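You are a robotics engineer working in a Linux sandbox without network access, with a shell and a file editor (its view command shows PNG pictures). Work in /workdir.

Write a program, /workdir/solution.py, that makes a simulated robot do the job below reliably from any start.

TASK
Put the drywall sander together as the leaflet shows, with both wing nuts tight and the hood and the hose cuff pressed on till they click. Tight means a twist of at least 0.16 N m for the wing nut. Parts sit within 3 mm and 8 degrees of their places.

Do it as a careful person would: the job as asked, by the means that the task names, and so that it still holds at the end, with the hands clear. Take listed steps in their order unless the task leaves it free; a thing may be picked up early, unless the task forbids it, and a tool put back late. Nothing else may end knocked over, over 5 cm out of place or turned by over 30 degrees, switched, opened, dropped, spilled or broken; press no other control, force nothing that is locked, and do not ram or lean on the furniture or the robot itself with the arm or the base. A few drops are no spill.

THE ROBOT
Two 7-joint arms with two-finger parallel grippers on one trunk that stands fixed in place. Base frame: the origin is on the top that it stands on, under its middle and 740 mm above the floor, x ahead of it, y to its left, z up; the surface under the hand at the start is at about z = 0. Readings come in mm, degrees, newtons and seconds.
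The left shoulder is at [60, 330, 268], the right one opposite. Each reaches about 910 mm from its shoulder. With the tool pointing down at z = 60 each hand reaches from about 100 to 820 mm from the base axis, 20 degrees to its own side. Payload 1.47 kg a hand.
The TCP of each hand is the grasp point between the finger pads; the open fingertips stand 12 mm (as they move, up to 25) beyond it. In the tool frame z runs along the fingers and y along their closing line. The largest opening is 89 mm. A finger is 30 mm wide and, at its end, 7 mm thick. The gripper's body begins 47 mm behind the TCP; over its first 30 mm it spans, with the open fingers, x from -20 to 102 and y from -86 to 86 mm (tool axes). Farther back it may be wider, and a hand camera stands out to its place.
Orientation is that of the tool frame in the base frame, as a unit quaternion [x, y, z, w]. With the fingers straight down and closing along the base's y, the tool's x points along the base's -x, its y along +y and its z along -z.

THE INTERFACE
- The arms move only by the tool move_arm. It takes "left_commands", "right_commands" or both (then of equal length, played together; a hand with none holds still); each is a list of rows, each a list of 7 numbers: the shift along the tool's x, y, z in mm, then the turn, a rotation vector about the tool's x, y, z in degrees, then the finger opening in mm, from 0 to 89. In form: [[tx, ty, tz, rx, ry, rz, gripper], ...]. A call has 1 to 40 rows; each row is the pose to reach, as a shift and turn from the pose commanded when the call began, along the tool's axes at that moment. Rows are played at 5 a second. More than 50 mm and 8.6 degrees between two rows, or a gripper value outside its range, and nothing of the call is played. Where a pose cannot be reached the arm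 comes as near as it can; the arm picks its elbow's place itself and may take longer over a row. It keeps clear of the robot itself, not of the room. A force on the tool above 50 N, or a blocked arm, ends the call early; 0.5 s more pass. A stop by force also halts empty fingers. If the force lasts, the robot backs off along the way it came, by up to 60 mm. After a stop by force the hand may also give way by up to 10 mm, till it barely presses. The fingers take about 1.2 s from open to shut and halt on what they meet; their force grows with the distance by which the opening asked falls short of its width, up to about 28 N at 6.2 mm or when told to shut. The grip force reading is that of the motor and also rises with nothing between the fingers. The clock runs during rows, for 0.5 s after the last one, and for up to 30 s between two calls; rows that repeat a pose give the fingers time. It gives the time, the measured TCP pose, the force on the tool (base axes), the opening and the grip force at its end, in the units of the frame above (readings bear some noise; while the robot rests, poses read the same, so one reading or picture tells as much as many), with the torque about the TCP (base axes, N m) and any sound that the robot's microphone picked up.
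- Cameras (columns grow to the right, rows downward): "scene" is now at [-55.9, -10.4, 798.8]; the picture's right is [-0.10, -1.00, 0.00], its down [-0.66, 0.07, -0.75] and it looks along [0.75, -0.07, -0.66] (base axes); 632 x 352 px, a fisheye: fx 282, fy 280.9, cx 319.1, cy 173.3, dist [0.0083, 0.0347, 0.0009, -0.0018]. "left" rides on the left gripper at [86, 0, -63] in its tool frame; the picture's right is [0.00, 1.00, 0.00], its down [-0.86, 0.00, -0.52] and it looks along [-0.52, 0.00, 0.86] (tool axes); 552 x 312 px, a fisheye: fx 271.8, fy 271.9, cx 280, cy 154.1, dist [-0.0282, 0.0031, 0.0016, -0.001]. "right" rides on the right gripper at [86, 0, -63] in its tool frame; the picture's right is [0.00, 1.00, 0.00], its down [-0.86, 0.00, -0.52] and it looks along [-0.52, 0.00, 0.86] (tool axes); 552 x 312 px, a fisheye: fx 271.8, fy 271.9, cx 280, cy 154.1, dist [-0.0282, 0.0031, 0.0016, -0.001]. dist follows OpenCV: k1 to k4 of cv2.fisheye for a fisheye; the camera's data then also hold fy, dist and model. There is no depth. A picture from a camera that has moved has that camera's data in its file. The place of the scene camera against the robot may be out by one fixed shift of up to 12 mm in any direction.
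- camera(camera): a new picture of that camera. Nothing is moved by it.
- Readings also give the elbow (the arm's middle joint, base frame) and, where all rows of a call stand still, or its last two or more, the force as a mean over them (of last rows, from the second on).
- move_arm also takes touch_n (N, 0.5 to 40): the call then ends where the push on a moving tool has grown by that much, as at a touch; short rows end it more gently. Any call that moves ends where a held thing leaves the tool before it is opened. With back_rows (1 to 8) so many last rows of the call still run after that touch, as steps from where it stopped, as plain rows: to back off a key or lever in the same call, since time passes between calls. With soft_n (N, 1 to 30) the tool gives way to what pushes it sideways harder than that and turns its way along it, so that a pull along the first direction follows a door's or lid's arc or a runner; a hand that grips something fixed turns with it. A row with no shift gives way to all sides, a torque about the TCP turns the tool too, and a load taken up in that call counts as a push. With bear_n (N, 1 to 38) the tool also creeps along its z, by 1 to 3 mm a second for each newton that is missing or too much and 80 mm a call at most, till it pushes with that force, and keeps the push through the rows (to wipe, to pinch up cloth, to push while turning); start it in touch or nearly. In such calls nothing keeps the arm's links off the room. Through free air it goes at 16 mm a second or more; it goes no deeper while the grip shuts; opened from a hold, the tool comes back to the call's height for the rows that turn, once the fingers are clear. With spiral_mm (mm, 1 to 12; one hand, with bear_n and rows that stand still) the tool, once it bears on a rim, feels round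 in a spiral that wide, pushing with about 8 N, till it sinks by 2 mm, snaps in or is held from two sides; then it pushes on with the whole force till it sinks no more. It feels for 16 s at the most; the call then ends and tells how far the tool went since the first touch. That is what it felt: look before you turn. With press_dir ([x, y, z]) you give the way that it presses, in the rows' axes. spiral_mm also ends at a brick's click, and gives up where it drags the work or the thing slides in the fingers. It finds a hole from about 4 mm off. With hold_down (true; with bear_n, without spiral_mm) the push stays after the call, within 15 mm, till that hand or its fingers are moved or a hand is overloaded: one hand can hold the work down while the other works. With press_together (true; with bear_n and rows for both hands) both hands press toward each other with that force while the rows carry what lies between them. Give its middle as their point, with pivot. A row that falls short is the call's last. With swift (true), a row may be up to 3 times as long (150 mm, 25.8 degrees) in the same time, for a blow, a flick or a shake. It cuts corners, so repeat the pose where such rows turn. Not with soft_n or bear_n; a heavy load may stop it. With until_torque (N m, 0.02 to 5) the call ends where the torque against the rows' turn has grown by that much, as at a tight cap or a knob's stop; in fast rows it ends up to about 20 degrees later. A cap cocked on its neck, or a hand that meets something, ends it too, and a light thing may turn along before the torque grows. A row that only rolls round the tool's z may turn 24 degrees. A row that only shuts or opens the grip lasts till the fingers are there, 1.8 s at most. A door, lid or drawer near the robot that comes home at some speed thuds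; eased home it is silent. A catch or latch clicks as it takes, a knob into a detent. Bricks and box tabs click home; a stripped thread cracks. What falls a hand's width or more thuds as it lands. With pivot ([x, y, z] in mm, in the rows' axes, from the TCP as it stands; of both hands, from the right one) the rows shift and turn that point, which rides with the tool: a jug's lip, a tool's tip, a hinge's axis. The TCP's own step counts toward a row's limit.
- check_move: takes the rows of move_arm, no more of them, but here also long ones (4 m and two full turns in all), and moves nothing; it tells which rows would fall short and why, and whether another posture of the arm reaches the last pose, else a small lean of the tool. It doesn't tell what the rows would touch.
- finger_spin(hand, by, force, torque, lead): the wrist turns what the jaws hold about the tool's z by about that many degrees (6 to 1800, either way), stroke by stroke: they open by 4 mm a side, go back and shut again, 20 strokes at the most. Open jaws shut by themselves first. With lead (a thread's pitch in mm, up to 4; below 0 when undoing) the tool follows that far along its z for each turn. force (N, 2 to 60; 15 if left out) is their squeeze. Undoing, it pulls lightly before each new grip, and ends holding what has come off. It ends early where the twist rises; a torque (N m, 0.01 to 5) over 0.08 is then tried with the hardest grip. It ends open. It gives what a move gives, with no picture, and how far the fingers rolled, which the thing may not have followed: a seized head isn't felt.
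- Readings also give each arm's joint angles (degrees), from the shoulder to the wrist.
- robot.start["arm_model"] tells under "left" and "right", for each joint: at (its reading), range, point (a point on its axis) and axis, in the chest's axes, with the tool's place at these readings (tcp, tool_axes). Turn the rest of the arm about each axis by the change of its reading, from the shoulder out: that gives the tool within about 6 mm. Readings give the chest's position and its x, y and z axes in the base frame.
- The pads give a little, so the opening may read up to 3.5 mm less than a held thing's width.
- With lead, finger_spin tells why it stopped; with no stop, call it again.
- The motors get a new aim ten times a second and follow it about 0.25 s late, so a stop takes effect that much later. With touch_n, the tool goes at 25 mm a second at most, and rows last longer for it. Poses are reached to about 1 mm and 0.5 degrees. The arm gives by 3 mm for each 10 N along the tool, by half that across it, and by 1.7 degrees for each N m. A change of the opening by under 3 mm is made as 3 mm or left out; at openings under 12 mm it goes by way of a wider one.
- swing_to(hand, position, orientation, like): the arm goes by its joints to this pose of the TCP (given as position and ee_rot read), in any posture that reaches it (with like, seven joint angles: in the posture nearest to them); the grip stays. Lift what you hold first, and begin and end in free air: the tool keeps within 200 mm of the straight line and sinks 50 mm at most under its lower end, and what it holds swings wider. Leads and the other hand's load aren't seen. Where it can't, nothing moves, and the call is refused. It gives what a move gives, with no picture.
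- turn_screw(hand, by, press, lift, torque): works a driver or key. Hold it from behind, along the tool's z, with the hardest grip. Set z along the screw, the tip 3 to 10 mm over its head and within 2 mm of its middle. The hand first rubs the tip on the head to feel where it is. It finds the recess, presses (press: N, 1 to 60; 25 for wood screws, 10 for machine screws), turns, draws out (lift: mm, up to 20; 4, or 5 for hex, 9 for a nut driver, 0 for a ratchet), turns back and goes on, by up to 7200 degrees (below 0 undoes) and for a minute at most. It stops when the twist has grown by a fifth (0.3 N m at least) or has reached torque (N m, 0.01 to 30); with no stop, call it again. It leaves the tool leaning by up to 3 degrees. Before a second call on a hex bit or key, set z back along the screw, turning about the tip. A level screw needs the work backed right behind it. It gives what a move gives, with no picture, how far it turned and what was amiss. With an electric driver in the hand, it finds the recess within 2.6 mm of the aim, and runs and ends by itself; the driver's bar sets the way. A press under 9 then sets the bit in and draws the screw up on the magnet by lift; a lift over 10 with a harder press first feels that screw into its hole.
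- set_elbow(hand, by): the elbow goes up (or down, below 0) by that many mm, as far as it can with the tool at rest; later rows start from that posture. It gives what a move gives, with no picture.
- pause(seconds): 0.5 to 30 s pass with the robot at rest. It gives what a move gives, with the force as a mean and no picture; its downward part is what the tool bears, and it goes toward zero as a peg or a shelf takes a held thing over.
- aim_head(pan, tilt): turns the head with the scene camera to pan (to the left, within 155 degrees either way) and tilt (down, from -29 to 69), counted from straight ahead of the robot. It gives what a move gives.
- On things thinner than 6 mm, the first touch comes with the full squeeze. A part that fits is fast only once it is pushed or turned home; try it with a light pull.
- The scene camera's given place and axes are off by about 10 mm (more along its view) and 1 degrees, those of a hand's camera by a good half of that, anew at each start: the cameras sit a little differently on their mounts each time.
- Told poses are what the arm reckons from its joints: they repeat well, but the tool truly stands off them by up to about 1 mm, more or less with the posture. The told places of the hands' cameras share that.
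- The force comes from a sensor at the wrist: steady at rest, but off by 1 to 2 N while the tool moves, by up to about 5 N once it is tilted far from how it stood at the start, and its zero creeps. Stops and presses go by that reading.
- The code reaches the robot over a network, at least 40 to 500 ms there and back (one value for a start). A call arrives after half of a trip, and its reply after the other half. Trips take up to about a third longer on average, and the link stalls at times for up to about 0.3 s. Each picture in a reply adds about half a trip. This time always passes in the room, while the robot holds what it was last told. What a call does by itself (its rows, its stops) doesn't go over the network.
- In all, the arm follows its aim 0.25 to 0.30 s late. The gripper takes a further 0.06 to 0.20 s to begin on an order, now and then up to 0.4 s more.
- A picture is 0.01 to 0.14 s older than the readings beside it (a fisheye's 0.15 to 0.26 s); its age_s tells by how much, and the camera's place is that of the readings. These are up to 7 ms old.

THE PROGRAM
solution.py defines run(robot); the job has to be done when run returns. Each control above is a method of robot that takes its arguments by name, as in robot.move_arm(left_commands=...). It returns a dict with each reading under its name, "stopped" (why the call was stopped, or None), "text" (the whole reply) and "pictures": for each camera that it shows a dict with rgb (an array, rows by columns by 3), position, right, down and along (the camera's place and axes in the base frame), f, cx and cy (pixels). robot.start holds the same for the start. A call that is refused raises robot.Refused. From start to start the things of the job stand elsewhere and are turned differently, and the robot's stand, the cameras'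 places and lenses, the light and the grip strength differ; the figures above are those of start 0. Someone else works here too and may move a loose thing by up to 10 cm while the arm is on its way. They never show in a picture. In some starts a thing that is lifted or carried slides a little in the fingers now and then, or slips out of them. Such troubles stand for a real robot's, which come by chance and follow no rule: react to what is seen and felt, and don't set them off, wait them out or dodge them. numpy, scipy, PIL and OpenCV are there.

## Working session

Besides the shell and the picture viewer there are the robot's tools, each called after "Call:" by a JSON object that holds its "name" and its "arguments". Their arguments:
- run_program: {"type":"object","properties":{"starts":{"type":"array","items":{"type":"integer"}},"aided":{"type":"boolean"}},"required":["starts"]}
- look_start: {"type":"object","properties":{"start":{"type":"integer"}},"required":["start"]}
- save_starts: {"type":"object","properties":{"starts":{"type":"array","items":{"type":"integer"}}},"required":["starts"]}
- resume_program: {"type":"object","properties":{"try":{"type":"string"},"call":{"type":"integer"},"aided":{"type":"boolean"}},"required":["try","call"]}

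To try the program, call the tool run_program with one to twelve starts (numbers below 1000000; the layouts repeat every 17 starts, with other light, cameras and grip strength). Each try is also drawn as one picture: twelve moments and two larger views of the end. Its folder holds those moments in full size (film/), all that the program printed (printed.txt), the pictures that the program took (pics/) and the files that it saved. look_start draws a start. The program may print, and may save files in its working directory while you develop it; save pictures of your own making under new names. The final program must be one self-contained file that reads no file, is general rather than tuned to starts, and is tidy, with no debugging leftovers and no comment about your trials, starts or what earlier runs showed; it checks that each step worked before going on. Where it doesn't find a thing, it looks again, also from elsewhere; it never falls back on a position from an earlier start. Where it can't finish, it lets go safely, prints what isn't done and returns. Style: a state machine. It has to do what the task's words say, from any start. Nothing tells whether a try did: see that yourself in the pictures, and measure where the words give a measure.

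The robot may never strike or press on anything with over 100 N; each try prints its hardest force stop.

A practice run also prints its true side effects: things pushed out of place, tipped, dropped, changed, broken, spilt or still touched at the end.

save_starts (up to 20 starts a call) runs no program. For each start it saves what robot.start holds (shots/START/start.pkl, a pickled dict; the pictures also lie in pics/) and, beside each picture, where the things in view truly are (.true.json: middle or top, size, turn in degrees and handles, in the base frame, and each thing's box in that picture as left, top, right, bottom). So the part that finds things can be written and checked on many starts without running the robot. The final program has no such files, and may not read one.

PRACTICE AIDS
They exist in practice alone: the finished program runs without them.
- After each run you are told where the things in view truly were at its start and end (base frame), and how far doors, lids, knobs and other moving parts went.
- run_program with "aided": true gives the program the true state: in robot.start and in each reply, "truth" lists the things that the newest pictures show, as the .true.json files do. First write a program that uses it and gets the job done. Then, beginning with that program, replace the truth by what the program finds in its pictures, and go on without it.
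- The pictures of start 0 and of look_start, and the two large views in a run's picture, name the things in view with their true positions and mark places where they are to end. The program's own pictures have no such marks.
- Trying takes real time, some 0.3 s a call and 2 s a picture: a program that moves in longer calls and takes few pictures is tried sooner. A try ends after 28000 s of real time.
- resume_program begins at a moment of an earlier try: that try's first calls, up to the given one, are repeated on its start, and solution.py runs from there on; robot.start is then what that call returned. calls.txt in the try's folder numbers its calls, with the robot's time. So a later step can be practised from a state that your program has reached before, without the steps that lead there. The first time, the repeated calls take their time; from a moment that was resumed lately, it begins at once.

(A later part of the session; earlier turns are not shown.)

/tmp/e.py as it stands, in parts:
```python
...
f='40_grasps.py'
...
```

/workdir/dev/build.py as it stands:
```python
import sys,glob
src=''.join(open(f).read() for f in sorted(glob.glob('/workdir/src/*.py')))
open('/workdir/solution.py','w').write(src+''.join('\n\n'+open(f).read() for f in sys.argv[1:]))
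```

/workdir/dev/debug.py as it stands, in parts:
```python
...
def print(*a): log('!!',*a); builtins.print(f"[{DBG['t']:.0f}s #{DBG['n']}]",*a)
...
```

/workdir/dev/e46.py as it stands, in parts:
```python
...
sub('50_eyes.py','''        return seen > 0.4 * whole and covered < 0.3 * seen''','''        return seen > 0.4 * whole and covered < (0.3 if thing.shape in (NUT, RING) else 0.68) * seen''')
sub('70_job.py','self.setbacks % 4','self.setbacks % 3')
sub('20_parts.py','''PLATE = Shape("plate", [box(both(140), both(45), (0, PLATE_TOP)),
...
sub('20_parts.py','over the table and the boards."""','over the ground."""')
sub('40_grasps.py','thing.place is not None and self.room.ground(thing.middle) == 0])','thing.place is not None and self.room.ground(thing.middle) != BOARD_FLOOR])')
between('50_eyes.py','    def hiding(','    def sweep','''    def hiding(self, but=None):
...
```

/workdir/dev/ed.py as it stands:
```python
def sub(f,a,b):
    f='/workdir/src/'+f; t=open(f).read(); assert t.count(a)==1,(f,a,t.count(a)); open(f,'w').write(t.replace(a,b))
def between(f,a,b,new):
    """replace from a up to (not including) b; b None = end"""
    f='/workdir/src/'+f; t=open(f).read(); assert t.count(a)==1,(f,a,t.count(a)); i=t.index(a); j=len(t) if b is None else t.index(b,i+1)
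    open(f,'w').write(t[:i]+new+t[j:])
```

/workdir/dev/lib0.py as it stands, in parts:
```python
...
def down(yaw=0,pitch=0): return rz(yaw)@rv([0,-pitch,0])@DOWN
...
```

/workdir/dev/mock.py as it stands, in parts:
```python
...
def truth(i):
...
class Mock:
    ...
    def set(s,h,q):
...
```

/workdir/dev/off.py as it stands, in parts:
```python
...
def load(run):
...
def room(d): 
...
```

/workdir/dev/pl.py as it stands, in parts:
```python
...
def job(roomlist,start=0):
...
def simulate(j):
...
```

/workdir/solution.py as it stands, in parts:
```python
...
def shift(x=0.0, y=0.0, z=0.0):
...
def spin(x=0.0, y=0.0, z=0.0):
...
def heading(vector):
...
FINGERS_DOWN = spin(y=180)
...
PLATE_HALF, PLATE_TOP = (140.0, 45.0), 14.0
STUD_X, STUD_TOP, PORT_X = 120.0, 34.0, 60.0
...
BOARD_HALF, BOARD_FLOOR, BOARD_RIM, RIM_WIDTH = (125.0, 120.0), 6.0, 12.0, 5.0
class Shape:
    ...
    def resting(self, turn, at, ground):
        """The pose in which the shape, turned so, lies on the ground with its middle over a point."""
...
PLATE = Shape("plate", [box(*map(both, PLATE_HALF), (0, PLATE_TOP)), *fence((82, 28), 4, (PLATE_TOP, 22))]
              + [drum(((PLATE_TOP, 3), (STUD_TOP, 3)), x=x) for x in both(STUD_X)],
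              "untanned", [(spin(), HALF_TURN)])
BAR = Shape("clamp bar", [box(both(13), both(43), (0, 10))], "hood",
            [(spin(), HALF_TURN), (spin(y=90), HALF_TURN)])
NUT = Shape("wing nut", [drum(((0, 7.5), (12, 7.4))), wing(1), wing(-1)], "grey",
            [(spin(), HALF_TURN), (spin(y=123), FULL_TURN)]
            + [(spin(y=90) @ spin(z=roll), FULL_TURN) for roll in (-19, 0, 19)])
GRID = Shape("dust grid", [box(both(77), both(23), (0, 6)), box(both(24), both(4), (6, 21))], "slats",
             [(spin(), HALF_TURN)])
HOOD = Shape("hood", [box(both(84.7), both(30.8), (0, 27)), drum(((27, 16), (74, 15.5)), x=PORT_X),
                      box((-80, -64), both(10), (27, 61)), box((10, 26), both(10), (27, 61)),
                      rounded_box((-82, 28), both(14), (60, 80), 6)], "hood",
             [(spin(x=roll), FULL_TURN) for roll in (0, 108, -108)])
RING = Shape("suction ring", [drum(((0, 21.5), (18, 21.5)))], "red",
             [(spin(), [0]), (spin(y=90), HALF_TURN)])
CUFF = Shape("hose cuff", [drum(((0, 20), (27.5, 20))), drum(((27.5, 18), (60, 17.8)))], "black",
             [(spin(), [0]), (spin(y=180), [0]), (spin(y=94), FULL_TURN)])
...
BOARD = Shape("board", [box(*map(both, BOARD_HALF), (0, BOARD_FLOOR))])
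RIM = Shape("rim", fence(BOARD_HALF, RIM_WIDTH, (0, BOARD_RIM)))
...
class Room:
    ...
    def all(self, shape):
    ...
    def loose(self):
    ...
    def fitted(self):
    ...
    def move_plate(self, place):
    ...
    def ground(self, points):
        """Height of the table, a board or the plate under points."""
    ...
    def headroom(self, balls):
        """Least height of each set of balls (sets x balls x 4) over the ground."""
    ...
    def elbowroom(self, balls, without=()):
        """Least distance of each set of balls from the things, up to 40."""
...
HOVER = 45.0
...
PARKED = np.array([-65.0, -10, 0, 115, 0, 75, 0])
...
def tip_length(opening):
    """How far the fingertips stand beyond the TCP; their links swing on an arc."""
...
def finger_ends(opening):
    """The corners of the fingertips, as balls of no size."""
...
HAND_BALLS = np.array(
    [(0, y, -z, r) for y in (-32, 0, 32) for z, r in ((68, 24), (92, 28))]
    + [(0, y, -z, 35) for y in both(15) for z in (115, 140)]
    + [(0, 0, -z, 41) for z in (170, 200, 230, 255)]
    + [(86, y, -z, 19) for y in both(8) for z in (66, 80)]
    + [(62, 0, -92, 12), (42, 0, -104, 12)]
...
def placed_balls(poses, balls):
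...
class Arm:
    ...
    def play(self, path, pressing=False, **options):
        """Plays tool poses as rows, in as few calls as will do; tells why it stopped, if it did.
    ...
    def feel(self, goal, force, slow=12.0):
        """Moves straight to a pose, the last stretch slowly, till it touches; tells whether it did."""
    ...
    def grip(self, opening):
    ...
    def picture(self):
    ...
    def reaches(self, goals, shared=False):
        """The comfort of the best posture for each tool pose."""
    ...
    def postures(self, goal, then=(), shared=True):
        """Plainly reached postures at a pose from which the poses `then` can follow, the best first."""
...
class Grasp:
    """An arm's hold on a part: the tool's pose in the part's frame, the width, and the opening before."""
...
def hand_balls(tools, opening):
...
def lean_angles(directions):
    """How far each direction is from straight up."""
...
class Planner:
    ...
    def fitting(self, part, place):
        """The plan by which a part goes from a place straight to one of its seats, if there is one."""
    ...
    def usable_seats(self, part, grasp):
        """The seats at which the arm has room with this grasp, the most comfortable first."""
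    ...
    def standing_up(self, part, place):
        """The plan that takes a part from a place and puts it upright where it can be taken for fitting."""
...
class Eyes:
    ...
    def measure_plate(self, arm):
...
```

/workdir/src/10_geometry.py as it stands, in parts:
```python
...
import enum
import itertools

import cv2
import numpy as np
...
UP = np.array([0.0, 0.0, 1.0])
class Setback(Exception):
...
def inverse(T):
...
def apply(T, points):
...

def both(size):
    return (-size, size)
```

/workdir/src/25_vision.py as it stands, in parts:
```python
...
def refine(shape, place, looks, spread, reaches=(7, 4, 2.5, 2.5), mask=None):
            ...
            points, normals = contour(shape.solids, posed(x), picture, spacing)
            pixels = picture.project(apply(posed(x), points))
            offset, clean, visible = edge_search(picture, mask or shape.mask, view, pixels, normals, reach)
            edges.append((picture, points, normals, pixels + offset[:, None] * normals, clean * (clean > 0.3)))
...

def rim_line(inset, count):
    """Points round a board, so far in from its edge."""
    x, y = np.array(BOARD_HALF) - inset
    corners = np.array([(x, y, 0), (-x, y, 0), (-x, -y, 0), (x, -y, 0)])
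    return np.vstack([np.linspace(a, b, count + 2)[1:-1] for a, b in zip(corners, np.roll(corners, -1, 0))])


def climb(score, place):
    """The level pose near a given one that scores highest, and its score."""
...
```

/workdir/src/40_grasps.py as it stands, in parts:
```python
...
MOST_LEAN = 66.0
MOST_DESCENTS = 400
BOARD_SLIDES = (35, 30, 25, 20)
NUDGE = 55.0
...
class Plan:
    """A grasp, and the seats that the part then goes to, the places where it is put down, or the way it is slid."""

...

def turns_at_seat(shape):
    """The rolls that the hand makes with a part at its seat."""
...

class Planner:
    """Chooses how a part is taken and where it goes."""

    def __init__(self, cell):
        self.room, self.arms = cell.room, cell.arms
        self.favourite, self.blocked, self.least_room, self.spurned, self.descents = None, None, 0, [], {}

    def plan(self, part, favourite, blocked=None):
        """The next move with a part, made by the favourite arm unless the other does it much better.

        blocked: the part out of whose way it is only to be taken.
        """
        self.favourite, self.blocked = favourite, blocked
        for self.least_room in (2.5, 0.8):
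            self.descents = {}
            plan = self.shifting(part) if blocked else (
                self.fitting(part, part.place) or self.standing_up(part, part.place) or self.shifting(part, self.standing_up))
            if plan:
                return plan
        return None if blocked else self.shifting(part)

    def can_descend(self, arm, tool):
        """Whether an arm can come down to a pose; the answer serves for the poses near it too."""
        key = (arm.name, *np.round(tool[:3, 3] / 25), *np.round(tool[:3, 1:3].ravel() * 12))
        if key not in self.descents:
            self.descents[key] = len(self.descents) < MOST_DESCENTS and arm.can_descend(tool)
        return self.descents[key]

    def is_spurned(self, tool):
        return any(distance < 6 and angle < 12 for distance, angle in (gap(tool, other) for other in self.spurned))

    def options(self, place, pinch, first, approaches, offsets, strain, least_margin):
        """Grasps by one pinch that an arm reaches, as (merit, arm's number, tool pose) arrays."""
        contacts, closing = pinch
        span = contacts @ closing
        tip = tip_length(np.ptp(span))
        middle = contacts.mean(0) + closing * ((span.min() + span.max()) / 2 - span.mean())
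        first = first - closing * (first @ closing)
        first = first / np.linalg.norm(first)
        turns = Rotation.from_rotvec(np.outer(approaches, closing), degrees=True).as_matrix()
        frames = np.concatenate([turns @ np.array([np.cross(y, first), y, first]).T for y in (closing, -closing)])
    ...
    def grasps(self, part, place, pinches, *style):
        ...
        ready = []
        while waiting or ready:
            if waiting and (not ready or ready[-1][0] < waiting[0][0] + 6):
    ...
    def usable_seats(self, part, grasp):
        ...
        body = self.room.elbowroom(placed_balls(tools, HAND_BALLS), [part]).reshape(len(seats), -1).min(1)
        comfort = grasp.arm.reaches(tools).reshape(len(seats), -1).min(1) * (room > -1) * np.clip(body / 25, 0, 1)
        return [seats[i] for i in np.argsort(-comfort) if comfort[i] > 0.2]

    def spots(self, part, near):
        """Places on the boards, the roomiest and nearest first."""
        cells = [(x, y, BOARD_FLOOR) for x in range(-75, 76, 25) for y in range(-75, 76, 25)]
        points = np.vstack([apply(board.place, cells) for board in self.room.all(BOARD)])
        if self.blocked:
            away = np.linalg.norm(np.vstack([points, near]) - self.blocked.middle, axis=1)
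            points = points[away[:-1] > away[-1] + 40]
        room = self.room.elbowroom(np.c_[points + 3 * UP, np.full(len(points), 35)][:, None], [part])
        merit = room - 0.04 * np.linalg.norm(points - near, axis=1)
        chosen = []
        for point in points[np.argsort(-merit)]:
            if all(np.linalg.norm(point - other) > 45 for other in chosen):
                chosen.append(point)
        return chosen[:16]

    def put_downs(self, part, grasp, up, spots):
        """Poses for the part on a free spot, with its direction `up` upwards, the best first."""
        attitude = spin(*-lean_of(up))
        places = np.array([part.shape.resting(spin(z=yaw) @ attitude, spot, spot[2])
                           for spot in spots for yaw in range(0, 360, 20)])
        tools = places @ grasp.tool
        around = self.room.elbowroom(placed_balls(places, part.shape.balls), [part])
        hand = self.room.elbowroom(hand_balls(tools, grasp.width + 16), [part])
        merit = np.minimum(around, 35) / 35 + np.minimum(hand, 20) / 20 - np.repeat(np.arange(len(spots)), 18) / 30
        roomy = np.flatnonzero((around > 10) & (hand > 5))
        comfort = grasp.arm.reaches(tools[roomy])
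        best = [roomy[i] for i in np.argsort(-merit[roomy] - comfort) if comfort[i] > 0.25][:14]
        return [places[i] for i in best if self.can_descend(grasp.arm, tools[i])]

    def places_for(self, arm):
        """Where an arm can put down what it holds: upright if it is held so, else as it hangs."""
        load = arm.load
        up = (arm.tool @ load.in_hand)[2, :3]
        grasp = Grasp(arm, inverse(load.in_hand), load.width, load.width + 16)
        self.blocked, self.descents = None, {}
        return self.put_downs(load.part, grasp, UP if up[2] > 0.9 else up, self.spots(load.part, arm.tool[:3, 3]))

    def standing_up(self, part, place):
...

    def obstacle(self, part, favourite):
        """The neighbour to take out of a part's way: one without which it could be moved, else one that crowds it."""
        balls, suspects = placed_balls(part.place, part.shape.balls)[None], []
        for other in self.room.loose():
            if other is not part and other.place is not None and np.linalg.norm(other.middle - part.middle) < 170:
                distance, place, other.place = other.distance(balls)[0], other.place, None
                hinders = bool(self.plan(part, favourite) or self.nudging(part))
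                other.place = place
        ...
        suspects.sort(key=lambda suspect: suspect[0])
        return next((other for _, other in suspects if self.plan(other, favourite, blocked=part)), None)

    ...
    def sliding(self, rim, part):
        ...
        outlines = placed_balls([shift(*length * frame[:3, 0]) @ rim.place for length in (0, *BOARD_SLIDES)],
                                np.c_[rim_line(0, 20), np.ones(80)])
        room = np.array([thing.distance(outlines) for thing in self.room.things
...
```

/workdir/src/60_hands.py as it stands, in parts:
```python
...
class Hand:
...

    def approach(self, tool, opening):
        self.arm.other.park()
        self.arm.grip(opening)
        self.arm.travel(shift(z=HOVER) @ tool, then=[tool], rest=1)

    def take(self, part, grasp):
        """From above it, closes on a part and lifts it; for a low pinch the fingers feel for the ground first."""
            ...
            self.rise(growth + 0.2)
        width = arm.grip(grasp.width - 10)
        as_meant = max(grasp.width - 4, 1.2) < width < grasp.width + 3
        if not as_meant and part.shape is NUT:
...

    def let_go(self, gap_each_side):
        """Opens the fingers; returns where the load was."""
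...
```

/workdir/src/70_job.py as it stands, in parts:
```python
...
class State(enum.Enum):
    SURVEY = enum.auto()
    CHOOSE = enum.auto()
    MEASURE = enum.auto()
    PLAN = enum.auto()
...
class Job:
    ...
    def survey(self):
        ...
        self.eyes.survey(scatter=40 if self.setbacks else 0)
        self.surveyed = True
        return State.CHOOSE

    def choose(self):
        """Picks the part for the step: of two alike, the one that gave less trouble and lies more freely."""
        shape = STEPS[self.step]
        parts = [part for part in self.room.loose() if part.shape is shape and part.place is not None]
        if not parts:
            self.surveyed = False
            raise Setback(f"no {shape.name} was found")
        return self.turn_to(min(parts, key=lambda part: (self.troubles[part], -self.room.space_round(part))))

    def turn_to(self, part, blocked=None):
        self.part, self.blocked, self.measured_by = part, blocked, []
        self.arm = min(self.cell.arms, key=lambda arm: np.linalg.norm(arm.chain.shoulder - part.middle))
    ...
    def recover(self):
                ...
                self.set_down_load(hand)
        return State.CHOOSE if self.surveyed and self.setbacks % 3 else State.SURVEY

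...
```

```bash
cd /workdir && grep -v "lower\|weigh\|  grip\|feel\|confirm\|take width" runs/046_start7/log.txt | cut -c1-190 | tail -22; ls runs/*_start7/data.pkl runs/*_start8/data.pkl runs/*_start13/data.pkl runs/*_start15/data.pkl; cat > dev/t21.py <<'EOF'
from pl import *
from solution import *
d=load('044_start7'); 
for n,P,s in d['plans'][0]['room']:
    if P is not None: print(n,P[:3,3],round(heading(P[:3,0])),round(lean_angles(P[:3,2])))
EOF
python3 dev/t21.py
```

```text
[2123s c684 #1059] RESTAGE
[2148s c684 #1075] measured l dust grid [ 314.2 -374.3   16.6] yaw -119.7 tilt 0 err [ 1.2 -0.3 -0.4] true yaw 60.0 tilt 0 match 0.96
[2148s c684 #1075] plan r seats 2 w 8/24 lean 0 tool [ 0.   0.  33.8] room 2.5 0s
[2166s c685 #1087] measured r dust grid [ 312.3 -375.1   16.6] yaw -120.0 tilt 0 err [-0.7 -1.1 -0.4] true yaw 60.0 tilt 0 match 1.0
[2166s c685 #1087] plan r seats 2 w 8/24 lean 0 tool [ 0.   0.  33.8] room 2.5 0s
[2166s c685 #1087] PICK
[2175s c686 #1096] plate r plate [ 220.2 -107.9   17. ] yaw 92.0 tilt 0 err [ 0.2 -1.9  0. ] true yaw -88.0 tilt 0 match 0.54
[2188s c686 #1103] FIT
[2198s c686 #1108]   ledge +2.0
[2204s c686 #1111]   inserted, depth 9.7
[2207s c686 #1113] plan l seats 2 w 28/44 lean 0 tool [-5.   0.  82.8] room 2.5 0s
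[2229s c687 #1125] measured l hood [305.6 223.8  46.3] yaw -89.8 tilt 0 err [ 0.6 -1.2  0.3] true yaw -90.0 tilt 0 match 0.93
[2229s c687 #1125] plan l seats 2 w 28/44 lean 0 tool [-5.   0.  82.8] room 2.5 0s
[2229s c687 #1125] PICK
[2236s c687 #1131] plate l plate [ 221.1 -106.9   17. ] yaw 92.2 tilt 0 err [ 1.1 -0.9  0. ] true yaw -88.0 tilt 0 match 0.73
[2249s c688 #1138] FIT
[2258s c688 #1143]   ledge +2.4
[2264s c688 #1146]   inserted, depth 8.2
[2264s c688 #1146] PRESS
[2274s c688 #1150]    SOUND heard: snap
[2275s c688 #1151]   pressed True stood -0.2 over
[2276s c12403 #1152] plan r places 3 w 43/59 lean 0 tool [-2.7 -2.7 28.1] [285.1 197.5   8.5] tilt 7 room 0.8 11715s
runs/009_start7/data.pkl
runs/009_start8/data.pkl
runs/037_start7/data.pkl
runs/037_start8/data.pkl
runs/039_start7/data.pkl
runs/039_start8/data.pkl
runs/041_start7/data.pkl
runs/042_start7/data.pkl
runs/044_start7/data.pkl
column [0. 0. 0.] 0 0
space of the panel lift [0. 0. 0.] 0 0
arm base [ 59.9 330.    0. ] 0 0
arm base [  59.9 -330.     0. ] 0 0
plate [ 222.3 -104.8   -0. ] 91 0
hood [305.1 224.5   5.8] -90 0
hose cuff [ 212.2 -485.7    6. ] 2 0
clamp bar [ 225.5 -339.6    6. ] 76 0
clamp bar [ 298.1 -400.7    5.8] 97 0
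suction ring [ 316.1 -472.5    2.1] 0 13
dust grid [198.6 225.4   6.2] 90 0
wing nut [ 201.7 -417.1   13.3] 141 88
wing nut [ 127.5 -460.4    7.1] -13 74
leaflet [416.3 -92.5   0. ] 0 27
board [ 254.5 -404.9    0. ] 97 0
rim [ 254.5 -404.9    0. ] 97 0
board [261.6 222.4   0. ] 90 0
rim [261.6 222.4   0. ] 90 0ls: cannot access 'runs/*_start13/data.pkl': No such file or directory
ls: cannot access 'runs/*_start15/data.pkl': No such file or directory
```

```bash
cd /workdir && python3 - <<'EOF'
import cv2,glob,numpy as np
fs=sorted(glob.glob('runs/046_start7/pics/*.png'),key=lambda f:int(f.split('/')[-1].split('_')[0]))[-6:]
print(fs)
ims=[cv2.resize(cv2.imread(f),(736,416)) for f in fs]
cv2.imwrite('pics/a.png',np.vstack([np.hstack(ims[i:i+2]) for i in (0,2,4)]))
EOF
```

```text
['runs/046_start7/pics/1166_right.png', 'runs/046_start7/pics/1188_left.png', 'runs/046_start7/pics/1192_left.png', 'runs/046_start7/pics/1195_left.png', 'runs/046_start7/pics/1198_left.png', 'runs/046_start7/pics/1202_left.png']
```

View /workdir/pics/a.png

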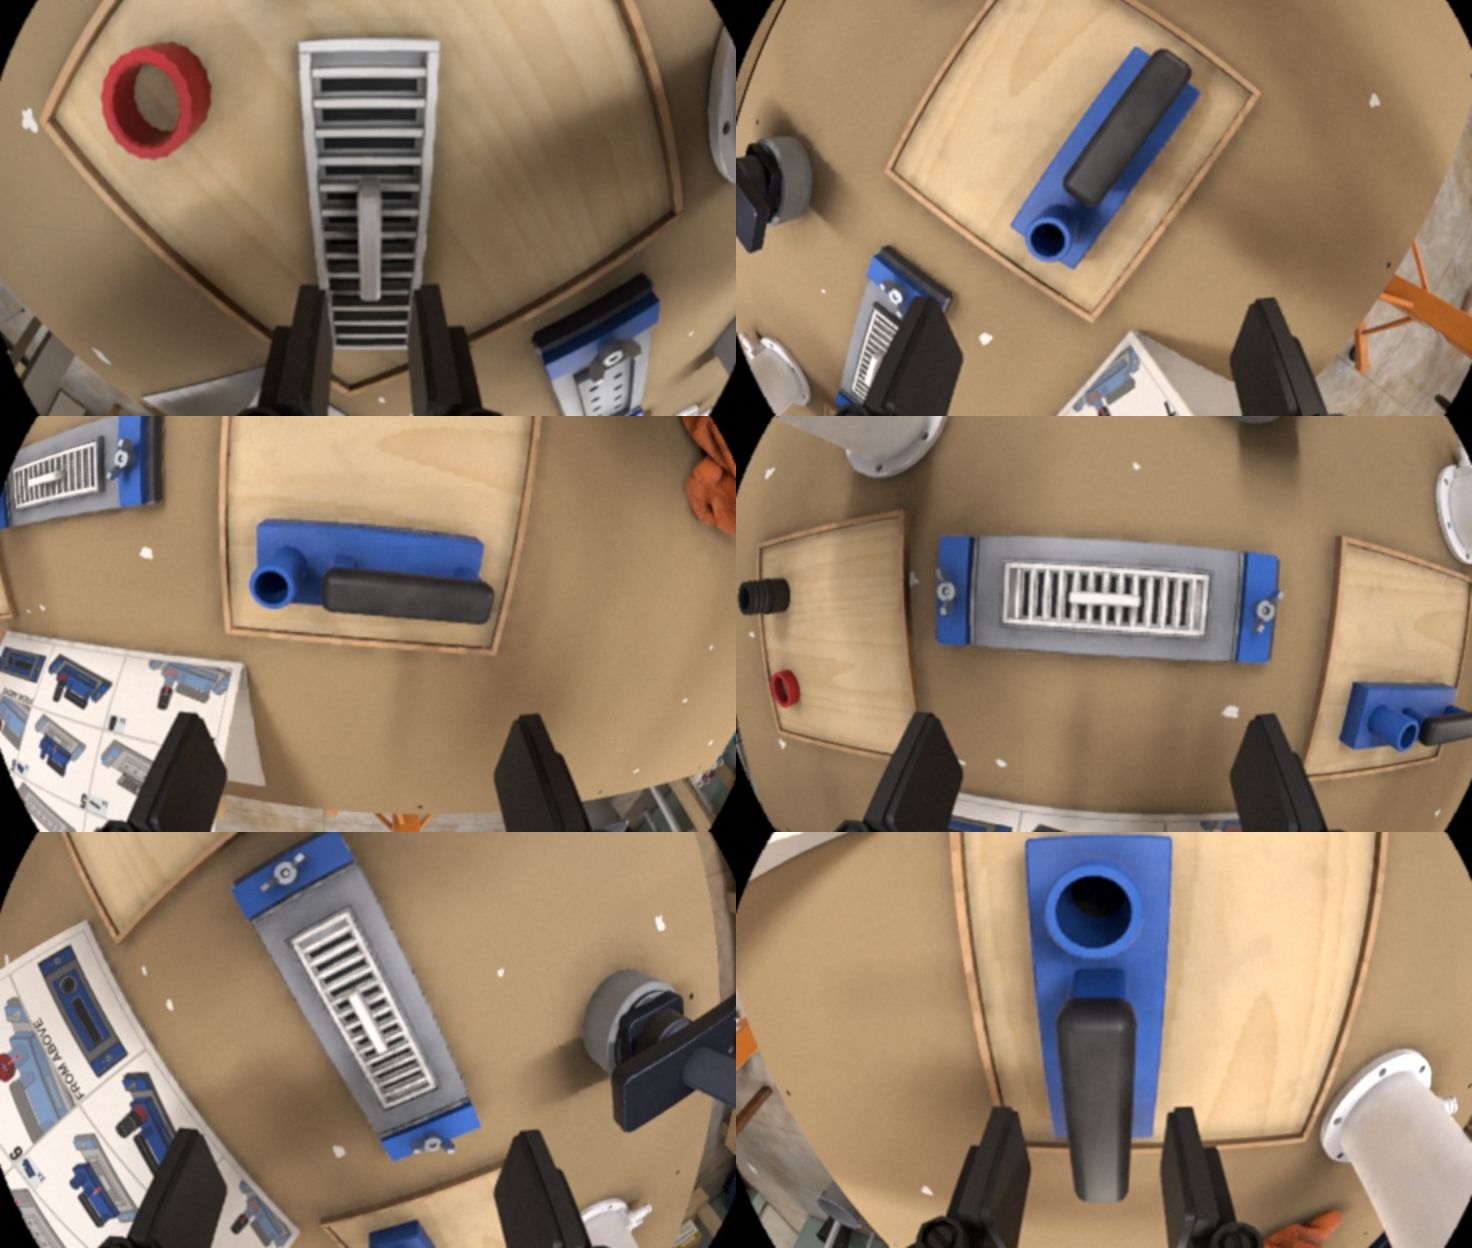

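```bash
cd /workdir && cat > dev/t22.py <<'EOF'
from pl import *
from solution import *
d=load('044_start7'); j=job(d['plans'][0]['room']); room=j.room; P=j.planner
room.move_plate(shift(221.1,-106.9)@spin(z=92.2))
for t,x in zip(room.all(BAR),(120,-120)): t.seat=shift(x,0,14)
for t,x in zip(room.all(NUT),(120,-120)): t.seat=shift(x,0,24)
room.all(GRID)[0].seat=shift(z=14)
for b in (room.all(BOARD)[0],room.all(RIM)[0]): b.place=shift(40,4.7)@b.place
ring=room.all(RING)[0]; ring.place=shift(356,-468,6)
room.all(CUFF)[0].place=shift(250,-478,6)
for yaw in (0,180):
  room.all(HOOD)[0].seat=shift(z=14)@spin(z=yaw); room.move_plate(room.plate.place)
  for ql in (PARKED,):
    for a in j.cell.arms: j.cell.robot.set(a.name,PARKED*1)
    j.cell.reading.update(j.cell.robot.r)
    seats=room.seats(RING); print('port',(room.plate.place@seats[0])[:3,3])
    for arm in j.cell.arms:
        for depth in (13,7):
            g=Grasp(arm,shift(z=18-depth+tip_length(43))@FINGERS_DOWN,43,59)
            tools=np.array([room.plate.place@s@g.tool for s in seats])
            print(arm.name,depth,'room',room.elbowroom(hand_balls(tools,49),[ring]).round()[::2],'body',room.elbowroom(placed_balls(tools,HAND_BALLS),[ring]).round()[::2],'reach',(arm.reaches(tools)*10).round()[::2],len(P.usable_seats(ring,g)))
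    P.favourite=j.cell.arms[1]; P.least_room=2.5; P.descents={}
    t=time.process_time(); print('fit',P.fitting(ring,ring.place),time.process_time()-t)
    t=time.process_time(); print('stand',P.standing_up(ring,ring.place),time.process_time()-t)
EOF
export OMP_NUM_THREADS=1; time timeout 300 python3 dev/t22.py
```

```text
port [218.8 -46.9  41. ]
left 13 room [  6.   6.  -6. -12.  -6.   6.   6.   6.  -6. -12.  -6.   6.] body [23. 26. 21. 20. 21. 26. 26. 26. 21. 20. 21. 26.] reach [10. 10. 10. 10. 10. 10.  4.  1.  9. 10. 10. 10.] 12
left 7 room [ 8.  8. -4. -7. -4.  8.  8.  8. -4. -7. -4.  8.] body [29. 32. 27. 26. 27. 32. 32. 32. 27. 26. 27. 32.] reach [10. 10. 10. 10. 10. 10.  3.  1.  8. 10. 10. 10.] 12
right 13 room [  6.   6.  -6. -12.  -6.   6.   6.   6.  -6. -12.  -6.   6.] body [23. 26. 21. 20. 21. 26. 26. 26. 21. 20. 21. 26.] reach [7. 8. 8. 8. 8. 8. 8. 8. 8. 8. 6. 0.] 13
right 7 room [ 8.  8. -4. -7. -4.  8.  8.  8. -4. -7. -4.  8.] body [29. 32. 27. 26. 27. 32. 32. 32. 27. 26. 27. 32.] reach [7. 8. 8. 8. 8. 8. 8. 8. 8. 8. 6. 0.] 13
fit <solution.Plan object at 0x7f964538da90> 0.332429969
stand <solution.Plan object at 0x7f964581b820> 5.177290599
port [ 223.4 -166.9   41. ]
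left 13 room [  6.   6.  -6. -12.  -6.   6.   6.   6.  -6. -12.  -6.   6.] body [23. 26. 21. 20. 21. 26. 26. 26. 21. 20. 21. 26.] reach [ 1.  5.  9. 10. 10. 10. 10. 10. 10. 10. 10. 10.] 12
left 7 room [ 8.  8. -4. -7. -4.  8.  8.  8. -4. -7. -4.  8.] body [29. 32. 27. 26. 27. 32. 32. 32. 27. 26. 27. 32.] reach [ 1.  5.  9. 10. 10. 10. 10. 10. 10. 10. 10. 10.] 12
right 13 room [  6.   6.  -6. -12.  -6.   6.   6.   6.  -6. -12.  -6.   6.] body [23. 26. 21. 20. 21. 26. 26. 26. 21. 20. 21. 26.] reach [0. 0. 0. 0. 0. 0. 0. 0. 0. 0. 0. 0.] 0
right 7 room [ 8.  8. -4. -7. -4.  8.  8.  8. -4. -7. -4.  8.] body [29. 32. 27. 26. 27. 32. 32. 32. 27. 26. 27. 32.] reach [0. 0. 0. 0. 0. 0. 0. 0. 0. 0. 0. 0.] 0
fit None 1.1181693400000006
stand None 54.69094148400001
real	1m3.069s
user	1m2.036s
sys	0m0.737s
```

```bash
cd /workdir && cp -r src /tmp/src_046 && cat > dev/e47.py <<'EOF'
from ed import *
sub('10_geometry.py','import itertools\n','import itertools\nimport time\n')
G='40_grasps.py'
sub(G,'''MOST_DESCENTS = 400
''','''THINKING_TIME = 15.0
LATTICE = np.array(list(itertools.product(range(150, 501, 25), range(-600, 601, 25), [0])), float)
FRAME_WIDTH = 56.0
''')
sub(G,'''    """A grasp, and the seats that the part then goes to, the places where it is put down, or the way it is slid."""''',
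 '''    """A grasp, and the seats that the thing then goes to, the places where it is put down, or the way it is slid."""''')
sub(G,'''def turns_at_seat(shape):''','''def plain_grasp(arm, shape):
    """The first of a shape's fitting grasps."""
    (contacts, closing), depth = HANDLING[shape].fitting[0], HANDLING[shape].depths[0]
    width = np.ptp(contacts @ closing)
    return Grasp(arm, tool_pose(contacts.mean(0) + (tip_length(width) - depth) * UP, heading(closing) + 90), width, width)


def turns_at_seat(shape):''')
between(G,'class Planner:','    def is_spurned','''class Planner:
    """Chooses how a part is taken and where it goes."""

    def __init__(self, cell):
        self.room, self.arms = cell.room, cell.arms
        self.favourite, self.blocked, self.fitters = None, None, self.arms
        self.least_room, self.deadline = 0, 0
        self.spurned, self.descents, self.handy = [], {}, {}

    def plan(self, part, favourite, blocked=None):
        """The next move with a part, made by the favourite arm unless the other does it much better.

        blocked: the part out of whose way it is only to be taken.
        """
        self.favourite, self.blocked, self.descents = favourite, blocked, {}
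        self.fitters = self.arms if blocked else [arm for arm in self.arms
                                                  if self.usable_seats(part, plain_grasp(arm, part.shape))]
        searches = [self.shifting] if blocked else [self.fitting, self.standing_up, self.preparing]
        for self.least_room, search in [*itertools.product((2.5, 0.8), searches), (0.8, self.shifting)]:
            plan = self.fitters and self.in_time(search, part)
            if plan:
                return plan
        return None

    def in_time(self, search, part):
        """Runs a search that gives up when its time is spent."""
        self.deadline = time.process_time() + THINKING_TIME
        return search(part, part.place)

    def has_time(self):
        return time.process_time() < self.deadline

    def can_descend(self, arm, tool):
        """Whether an arm can come down to a pose; the answer serves for the poses near it too."""
        key = (arm.name, *np.round(tool[:3, 3] / 25), *np.round(tool[:3, 1:3].ravel() * 12))
        if key not in self.descents:
            self.descents[key] = arm.can_descend(tool)
        return self.descents[key]

    def handiness(self, arm, points):
        """How comfortably an arm works at points, with its fingers down."""
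        keys = [(arm.name, round(x), round(y)) for x, y, _ in points]
        new = [key for key in keys if key not in self.handy]
        comfort = arm.reaches([tool_pose((x, y, 50), yaw) for _, x, y in new for yaw in both(90)])
        self.handy.update(zip(new, comfort.reshape(-1, 2).max(1)))
        return np.array([self.handy[key] for key in keys])

''')
sub(G,'        while waiting or ready:','        while (waiting or ready) and self.has_time():')
between(G,'''        comfort = grasp.arm.reaches(tools).reshape(len(seats), -1)''','    def obstacle(','''        comfort = grasp.arm.reaches(tools).reshape(len(seats), -1).min(1) * (room > -1) * np.clip(body / 25, 0, 1)
        merit = comfort.copy()
        if part.shape is HOOD:
            ports = [apply(self.room.plate.place @ seat, (PORT_X, 0, 0)) for seat in seats]
            merit += 2 * sum(self.handiness(arm, ports) for arm in self.arms)
        return [seats[i] for i in np.argsort(-merit) if comfort[i] > 0.2]

    def spots(self, part, near, giver, takers, least_way=0):
        """Places on the boards and round the plate; the roomiest, nearest and handiest for both hands first."""
        points = LATTICE + np.outer(self.room.ground(LATTICE), UP)
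        way = np.linalg.norm(points - near, axis=1)
        room = self.room.elbowroom(np.c_[points + 3 * UP, np.full(len(points), 35)][:, None], [part])
        on_board = points[:, 2] == BOARD_FLOOR
        free = (room > -5) & (way > least_way) & (on_board | (np.linalg.norm(points - self.room.plate.middle, axis=1) < 240))
        if self.blocked:
            away = np.linalg.norm(np.vstack([points, near]) - self.blocked.middle, axis=1)
            free &= away[:-1] > away[-1] + 40
        points = points[free]
        handy = np.minimum(self.handiness(giver, points), np.max([self.handiness(arm, points) for arm in takers], 0))
        merit = (room - 0.04 * way + 5 * on_board)[free] + 60 * np.minimum(handy, 0.7)
        chosen = []
        for point in points[[i for i in np.argsort(-merit) if handy[i] > 0.15]]:
            if len(chosen) < 14 and all(np.linalg.norm(point - other) > 45 for other in chosen):
                chosen.append(point)
        return chosen

    def put_downs(self, part, grasp, up, spots):
        """Poses for the part on a free spot, with its direction `up` upwards; the best first, few to a spot."""
        if not spots:
            return
        attitude = spin(*-lean_of(up))
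        places = np.array([part.shape.resting(spin(z=yaw) @ attitude, spot, spot[2])
                           for spot in spots for yaw in range(0, 360, 20)])
        tools = places @ grasp.tool
        around = self.room.elbowroom(placed_balls(places, part.shape.balls), [part])
        hand = self.room.elbowroom(hand_balls(tools, grasp.width + 16), [part])
        comfort = np.zeros(len(places))
        roomy = (around > 10) & (hand > 5)
        comfort[roomy] = grasp.arm.reaches(tools[roomy])
        merit = np.minimum(around, 35) / 35 + np.minimum(hand, 20) / 20 + comfort - np.arange(len(places)) // 18 / 20
        rank = np.argsort(np.argsort(-merit.reshape(-1, 18)), 1).ravel()
        for i in [i for i in np.argsort(0.1 * rank - merit) if comfort[i] > 0.25][:16]:
            if self.can_descend(grasp.arm, tools[i]):
                yield places[i]

    def places_for(self, arm):
        """Where an arm can put down what it holds: upright if it is held so, else as it hangs."""
        load = arm.load
        up = (arm.tool @ load.in_hand)[2, :3]
        grasp = Grasp(arm, inverse(load.in_hand), load.width, load.width + 16)
        self.blocked, self.descents = None, {}
        spots = self.spots(load.part, arm.tool[:3, 3], arm, self.arms)
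        return list(self.put_downs(load.part, grasp, UP if up[2] > 0.9 else up, spots))

    def standing_up(self, part, place):
        """The plan that takes a part from a place and puts it upright where it can be taken for fitting."""
        way = turning_pinches(part.shape, place), leaning(HANDLING[part.shape].slant), 2.4
        spots = {arm: self.spots(part, place[:3, 3], arm, self.fitters) for arm in self.arms}
        return self.restaging(part, place, way, spots, self.fitting)

    def preparing(self, part, place):
        """The plan that takes a part to where it can be stood up."""
        return self.shifting(part, place, self.standing_up)

    def shifting(self, part, place, leads_on=lambda part, place: True):
        """The plan that lays an upturned part over, or takes a part to a better place as it is."""
        pinches, now = turning_pinches(part.shape, place), place[2, :3]
        flat = np.array([np.sign(now[0]), 0, 0]) if lies(part.shape, place) else now
        ways = [(pinches, leaning(100), 2.4)] if lean_angles(now) > 135 else []
        ways += [(pinches, lambda hand: flat, 2.4), (freeing_pinches(part.shape, place), lambda hand: now, 1.9)]
        spots = {arm: self.spots(part, part.middle, arm, self.arms, least_way=30) for arm in self.arms}
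        return next(filter(None, (self.restaging(part, place, way, spots, leads_on) for way in ways)), None)

    def restaging(self, part, place, way, spots, leads_on):
        """A plan to put a part down anew, where the work leads on from; the way is that of `turning_grasps`."""
        up_for, effort = way[1], collections.Counter()
        for grasp in self.turning_grasps(part, place, *way):
            if effort[grasp.arm] < 10:
                places = self.put_downs(part, grasp, up_for(-grasp.tool[:3, 2]), spots[grasp.arm])
                effort[grasp.arm] += 1
                for first in itertools.islice(places, 5):
                    effort[grasp.arm] += 1
                    if self.has_time() and leads_on(part, settled(part.shape, first)):
                        return Plan(grasp, places=[first, *itertools.islice(places, 3)])
            elif effort.total() >= 20:
                break
            else:
                effort[None] += 0.2
        return None

    def stud_comfort(self, plate):
        """How well the worse stud can be worked at by the better arm, with the plate at a place."""
        tools = np.array([tool_pose(apply(plate, (x, 0, 50)), yaw) for x in both(STUD_X) for yaw in range(0, 360, 45)])
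        body = np.clip(self.room.elbowroom(placed_balls(tools, HAND_BALLS), self.room.loose()) / 25, 0, 1)
        comfort = np.array([arm.reaches(tools) * body for arm in self.arms]).reshape(2, 2, 8)
        strokes = np.min([np.roll(comfort, turn, -1) for turn in range(len(turns_at_seat(NUT)))], 0)
        return strokes.max((0, 2)).min()

    def placing_plate(self):
        """The plan that slides the plate by its frame, as little as will bring both studs within easy reach."""
        plate, best, best_merit = self.room.plate, None, self.stud_comfort(self.room.plate.place)
        if best_merit > 0.3:
            return None
        outline = np.c_[outline_of(PLATE_HALF, 12) + 6 * UP, np.full(48, 5)]
        others = [plate, *self.room.fitted()]
        least = min(self.room.elbowroom(placed_balls([plate.place], outline), others)[0] - 0.5, 5)
        moves = [(max(np.hypot(x, y) / 42, abs(turn) / 25), x, y, turn) for turn in range(-36, 37, 12)
                 for x in range(-84, 85, 14) for y in range(-84, 85, 14)]
        for size, x, y, turn in sorted(moves):
            cost = 0.15 * size + 0.3 * (size > 1)
            if 0.8 - cost < best_merit:
                break
            way = np.array([shift(x * k / 4, y * k / 4) @ plate.place @ spin(z=turn * k / 4) for k in range(5)])
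            if self.room.elbowroom(placed_balls(way, outline), others).min() > least:
                merit = min(self.stud_comfort(way[-1]), 0.8) - cost
                grasp = self.frame_grasp(way) if merit > best_merit else None
                if grasp:
                    best, best_merit = Plan(grasp, places=[way[-1]]), merit
        return best

    def frame_grasp(self, way):
        """A grasp across the plate's frame with which an arm can follow these poses of the plate."""
        at = (PLATE_TOP + 1.5 + tip_length(FRAME_WIDTH)) * UP
        rated = []
        for arm, tool in itertools.product(self.arms, [tool_pose(at, yaw) for yaw in (0, 180)]):
            comfort = arm.postures(shift(z=HOVER) @ way[0] @ tool, list(way[::4] @ tool), shared=False)[1]
            rated.append((comfort.max(initial=0), Grasp(arm, tool, FRAME_WIDTH, FRAME_WIDTH + 18)))
        comfort, grasp = max(rated, key=lambda item: item[0])
        return grasp if comfort > 0.2 else None

''')
sub(G,'''                hinders = bool(self.plan(part, favourite) or self.nudging(part))''','''                hinders = bool(self.in_time(self.shifting, part) or self.nudging(part))''')
sub(G,'''        balls, suspects = placed_balls(part.place, part.shape.balls)[None], []
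''','''        balls, suspects = placed_balls(part.place, part.shape.balls)[None], []
        self.blocked = None
''')
sub(G,'''        return next((other for _, other in suspects if self.plan''','''        return next((other for _, other in suspects[:3] if self.plan''')
sub(G,'np.c_[rim_line(0, 20), np.ones(80)])','np.c_[outline_of(BOARD_HALF, 20), np.ones(80)])')
V='25_vision.py'
between(V,'def rim_line(','def climb','''def rim_line(inset, count):
    """Points round a board, so far in from its edge."""
    return outline_of(np.array(BOARD_HALF) - inset, count)


''')
sub('10_geometry.py','''def both(size):''','''def outline_of(half, count):
    """So many points on each side of a rectangle."""
    x, y = half
    corners = np.array([(x, y, 0), (-x, y, 0), (-x, -y, 0), (x, -y, 0)])
    return np.vstack([np.linspace(a, b, count + 2)[1:-1] for a, b in zip(corners, np.roll(corners, -1, 0))])


def both(size):''')
sub(V,'''            pixels = picture.project(apply(posed(x), points))
''','''            if not len(points):
                return Sighting(start, 0.0)
            pixels = picture.project(apply(posed(x), points))
''')
H='60_hands.py'
between(H,'    def take(self','        width = arm.grip(grasp.width - 10)','''    def close_on(self, part, grasp):
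        """From above it, closes on a part; for a low pinch the fingers feel for the ground first."""
        arm, tool = self.arm, part.place @ grasp.tool
        growth = (tip_length(grasp.width) - tip_length(grasp.opening)) * -tool[2, 2]
        low = self.room.headroom(placed_balls(tool, finger_ends(grasp.width))) < 0.5
        if arm.feel(shift(z=-growth - 6) @ tool if low else tool, 5, slow=16 if low else 8):
            if height(arm.tool) + growth > height(tool) + 2.5:
                raise Setback(f"the fingers met something on their way to the {part.shape.name}")
            self.rise(growth + 0.2)
        return arm.grip(grasp.width - 10)

    def take(self, part, grasp):
        """Closes on a part and lifts it."""
        arm, tool = self.arm, part.place @ grasp.tool
''')
sub(H,'''        width = arm.grip(grasp.width - 10)
        as_meant''','''        width = self.close_on(part, grasp)
        as_meant''')
sub(H,'''    def let_go(self''','''    def slide_plate(self, plan):
        """Takes the plate by its frame and slides it over the table."""
        arm, plate, grasp = self.arm, self.room.plate, plan.grasp
        start, goal = plate.place @ grasp.tool, plan.places[0] @ grasp.tool
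        self.approach(start, grasp.opening, then=[goal])
        if abs(self.close_on(plate, grasp) - grasp.width) > 4:
            raise Setback("the fingers did not close rightly on the plate")
        held = inverse(arm.tool) @ plate.place
        arm.play(tool_line(arm.commanded, goal @ inverse(start) @ arm.commanded, step=3, turn=1.5), touch_n=15)
        place = arm.tool @ held
        self.room.move_plate(shift(*place[:2, 3]) @ spin(z=heading(place[:3, 0])))
        arm.grip(grasp.opening)
        self.rise(HOVER)

    def let_go(self''')
sub(H,'''    def approach(self, tool, opening):''','''    def approach(self, tool, opening, then=()):''')
sub(H,'then=[tool], rest=1)','then=[tool, *then], rest=1)')
J='70_job.py'
sub(J,'''    CHOOSE = enum.auto()
''','''    PLACE_PLATE = enum.auto()
    CHOOSE = enum.auto()
''')
sub(J,'''        self.surveyed = True
        return State.CHOOSE
''','''        self.surveyed = True
        return State.PLACE_PLATE

    def place_plate(self):
        """Slides the plate a little if a stud stands where no arm can work on it."""
        move = self.planner.placing_plate() if STEPS[self.step] in (BAR, NUT) else None
        if move:
            self.eyes.measure_plate(move.grasp.arm)
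            self.hands[move.grasp.arm].slide_plate(move)
            self.eyes.measure_plate(move.grasp.arm)
            if gap(self.room.plate.place, move.places[0])[0] > 10:
                raise Setback("the plate did not slide to its place")
        return State.CHOOSE
''')
sub(J,'''        return State.CHOOSE if self.surveyed and self.setbacks % 3 else State.SURVEY''','''        return State.PLACE_PLATE if self.surveyed and self.setbacks % 3 else State.SURVEY''')
EOF
cd dev && python3 e47.py && cd .. && python3 dev/build.py && python3 -V && cat > dev/tr.py <<'EOF'
from pl import *
from solution import *
import re,glob
NAME={'sander plate':PLATE,'clamp bar':BAR,'wing nut':NUT,'dust grid':GRID,'sander hood':HOOD,'suction ring':RING,'hose cuff':CUFF}
def parked(j):
    for a in j.cell.arms: j.cell.robot.set(a.name,PARKED*1)
    j.cell.reading.update(j.cell.robot.r); return j
def truth_room(i):
    L=[]
    for t in mock.truth(i):
        c,yaw=np.array(t['centre'],float),t['yaw']
        if 'board' in t['name']: P=shift(*c[:2])@spin(z=yaw); L+=[('board',P),('rim',P)]
        elif 'leaflet' in t['name']: L.append(('leaflet',shift(*c[:2])@spin(z=yaw+90)@shift(-99)@spin(y=27)))
        elif t['name'] in NAME:
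            s=NAME[t['name']]; tilt=t['tilt']
            R=spin() if tilt<20 else spin(x=108) if s is HOOD else spin(y=94) if s is CUFF else spin(y=90)
            L.append((s.name,s.resting(spin(z=yaw)@R,c,0 if s is PLATE or (s is NUT and c[2]<11) else 6)))
    return L
def room_of(i):
    fs=sorted(glob.glob(f'/workdir/runs/04*_start{i}/data.pkl'))
    return load(fs[-1].split('/')[-2])['plans'][0]['room'] if fs else truth_room(i)
if __name__=='__main__':
  for i in map(int,sys.argv[2:]):
    j=parked(job(room_of(i))); P=j.planner; t=time.process_time(); c=P.stud_comfort(j.room.plate.place); m=P.placing_plate(); s=f'{i} comfort {c:.2f}'
    if m:
        d=inverse(j.room.plate.place)@m.places[0]; s+=f' move {m.grasp.arm.name} {(m.places[0]-j.room.plate.place)[:2,3]} {heading(d[:3,0]):.0f} -> {P.stud_comfort(m.places[0]):.2f} ({time.process_time()-t:.0f}s)'; j.room.move_plate(m.places[0])
    print(s,simulate(j) if sys.argv[1]=='s' else '',flush=True)
EOF
export OMP_NUM_THREADS=1; time python3 dev/tr.py n 0 1 2 3 4 5 6 7 8 9 10 11 12 13 14 15 16
```

```text
Python 3.13.15
0 comfort 1.00 
1 comfort 1.00 
2 comfort 0.86 
3 comfort 0.48 
4 comfort 0.75 
5 comfort 0.79 
6 comfort 1.00 
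7 comfort 0.77 
8 comfort 0.11 move right [ 0. 42.] -24 -> 0.62 (9s) 
9 comfort 1.00 
10 comfort 1.00 
11 comfort 1.00 
12 comfort 1.00 
13 comfort 0.00 move right [28.  0.] -12 -> 0.83 (3s) 
14 comfort 1.00 
15 comfort 0.07 move right [  0. -14.] 12 -> 0.86 (2s) 
16 comfort 0.46 
real	0m16.571s
user	0m15.157s
sys	0m1.263s
```

```bash
cd /workdir && cat > dev/e47b.py <<'EOF'
from ed import *
sub('40_grasps.py','''abs(turn) / 25), x, y, turn) for turn in range(-36, 37, 12)
                 for x in range(-84, 85, 14) for y in range(-84, 85, 14)]''','''abs(turn) / 20), x, y, turn) for turn in range(-40, 41, 10)
                 for x in range(-78, 79, 13) for y in range(-78, 79, 13)]''')
EOF
cd dev && python3 e47b.py && cd .. && python3 dev/build.py && export OMP_NUM_THREADS=1; (timeout 500 python3 dev/tr.py s 8 7 2 0 4 6 10 12 14 > /tmp/a.txt 2>&1 &  timeout 500 python3 dev/tr.py s 13 15 3 16 1 5 9 11 > /tmp/b.txt 2>&1; wait); cat /tmp/a.txt /tmp/b.txt
```

```text
8 comfort 0.11 move right [ 0. 39.] -20 -> 0.54 (11s) bar:r bar:r [l w21/37 l6 t90 4s] [l w38/54 l0 t26 2s] nut:l [r w21/37 l24 t90 5s] [r w38/54 l0 t26 1s] nut:r [l w8/24 l42 t12 13s] grid:l [l w32/43 l49 t22 10s] hood:l ring:r [r w36/52 l36 t18 2s] cuff:r
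7 comfort 0.77 [r w26/42 l12 t0 1s] bar:r [r w26/42 l6 t0 1s] bar:l [r w21/37 l18 t88 4s] [r w38/54 l0 t26 2s] nut:r nut:FAIL(2s) [l w8/24 l18 t0 5s] grid:l hood:l ring:r [r w36/52 l12 t0 4s] cuff:r
2 comfort 0.86 bar:r bar:r [r w35/51 l25 t89 6s] [l w38/54 l0 t26 2s] nut:l nut:FAIL(1s) [r w8/24 l0 t0 3s] grid:r hood:l ring:l [r w36/52 l36 t18 2s] cuff:r
0 comfort 1.00 bar:r bar:r [r w32/48 l18 t90 6s] [r w38/54 l0 t26 2s] nut:r [l w38/45 l0 t26 2s] nut:l grid:l hood:l ring:r [r w40/56 l28 t18 3s] cuff:r
4 comfort 0.75 bar:r bar:r [l w21/37 l2 t90 4s] [l w38/54 l0 t26 2s] nut:l [r w38/45 l0 t26 1s] nut:r [l w8/24 l0 t0 2s] grid:l hood:l ring:r [r w36/52 l42 t18 2s] cuff:r
6 comfort 1.00 bar:r bar:r [r w35/51 l9 t89 4s] [r w38/54 l0 t26 2s] nut:r [r w38/54 l24 t89 2s] [r w38/54 l0 t26 1s] nut:r grid:r hood:l ring:r [r w36/52 l36 t18 2s] cuff:r
10 comfort 1.00 bar:r [r w26/33 l0 t0 2s] bar:r [l w38/49 l0 t90 3s] [l w38/54 l0 t26 2s] nut:l nut:FAIL(2s) grid:l hood:l ring:r cuff:l
12 comfort 1.00 bar:r bar:r(8s) [r w38/54 l0 t26 2s] nut:r [l w38/49 l0 t26 1s] nut:l [l w8/24 l12 t0 3s] grid:l [l w32/43 l32 t22 10s] hood:l ring:r [r w40/56 l6 t94 5s] [l w40/56 l24 t18 2s] cuff:l
14 comfort 1.00 bar:r bar:r [l w38/54 l0 t26 3s] nut:l [r w21/28 l18 t88 3s] [r w38/54 l0 t26 1s] nut:r [l w8/24 l20 t0 3s] grid:l hood:l ring:l [r w40/51 l36 t18 2s] cuff:r
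13 comfort 0.00 move right [ 26. -13.] -10 -> 0.81 (4s) bar:r bar:r [l w38/54 l0 t26 3s] nut:l nut:FAIL(7s) [l w8/24 l6 t0 2s] grid:l hood:l ring:r [l w40/56 l19 t18 3s] cuff:l
15 comfort 0.07 move right [ 13. -13.] 10 -> 1.00 (2s) bar:r bar:r [l w38/54 l0 t26 3s] nut:l [l w21/37 l18 t90 3s] [l w38/54 l0 t26 2s] nut:r grid:l [l w32/43 l49 t22 10s] hood:l ring:r cuff:l
3 comfort 0.48 bar:r bar:r [l w38/54 l0 t26 3s] nut:l nut:FAIL(2s) [l w8/24 l6 t0 2s] grid:l [l w32/43 l49 t22 11s] hood:l ring:l [l w36/52 l6 t0 5s] cuff:l
16 comfort 0.46 bar:r bar:r [r w21/37 l18 t90 3s] [r w38/54 l0 t26 2s] nut:r nut:FAIL(2s) [l w8/24 l18 t0 4s] grid:l hood:l ring:r [r w36/52 l18 t0 10s] cuff:r
1 comfort 1.00 bar:r bar:r [l w35/46 l18 t90 6s] [l w38/54 l0 t26 2s] nut:l nut:FAIL(4s) [l w8/24 l18 t0 4s] grid:l hood:l ring:r [r w36/47 l36 t18 2s] cuff:r
5 comfort 0.79 bar:r bar:r [l w21/37 l6 t90 5s] [l w38/54 l0 t26 2s] nut:l [r w21/32 l4 t94 16s] [r w21/37 l4 t90 3s] [r w38/54 l0 t26 1s] nut:r grid:l hood:l ring:l [r w40/56 l42 t18 2s] cuff:r
9 comfort 1.00 bar:r bar:r [r w38/54 l0 t26 3s] nut:r [l w38/54 l0 t26 1s] nut:l grid:l [l w32/43 l32 t22 11s] hood:l ring:r cuff:r
11 comfort 1.00 bar:r bar:l [l w21/37 l6 t90 4s] [l w38/54 l0 t26 2s] nut:l [l w21/28 l0 t90 2s] [l w38/54 l0 t26 1s] nut:l [l w8/24 l12 t0 3s] grid:l hood:l ring:l [r w40/56 l23 t94 5s] [l w40/56 l30 t18 2s] cuff:l
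```

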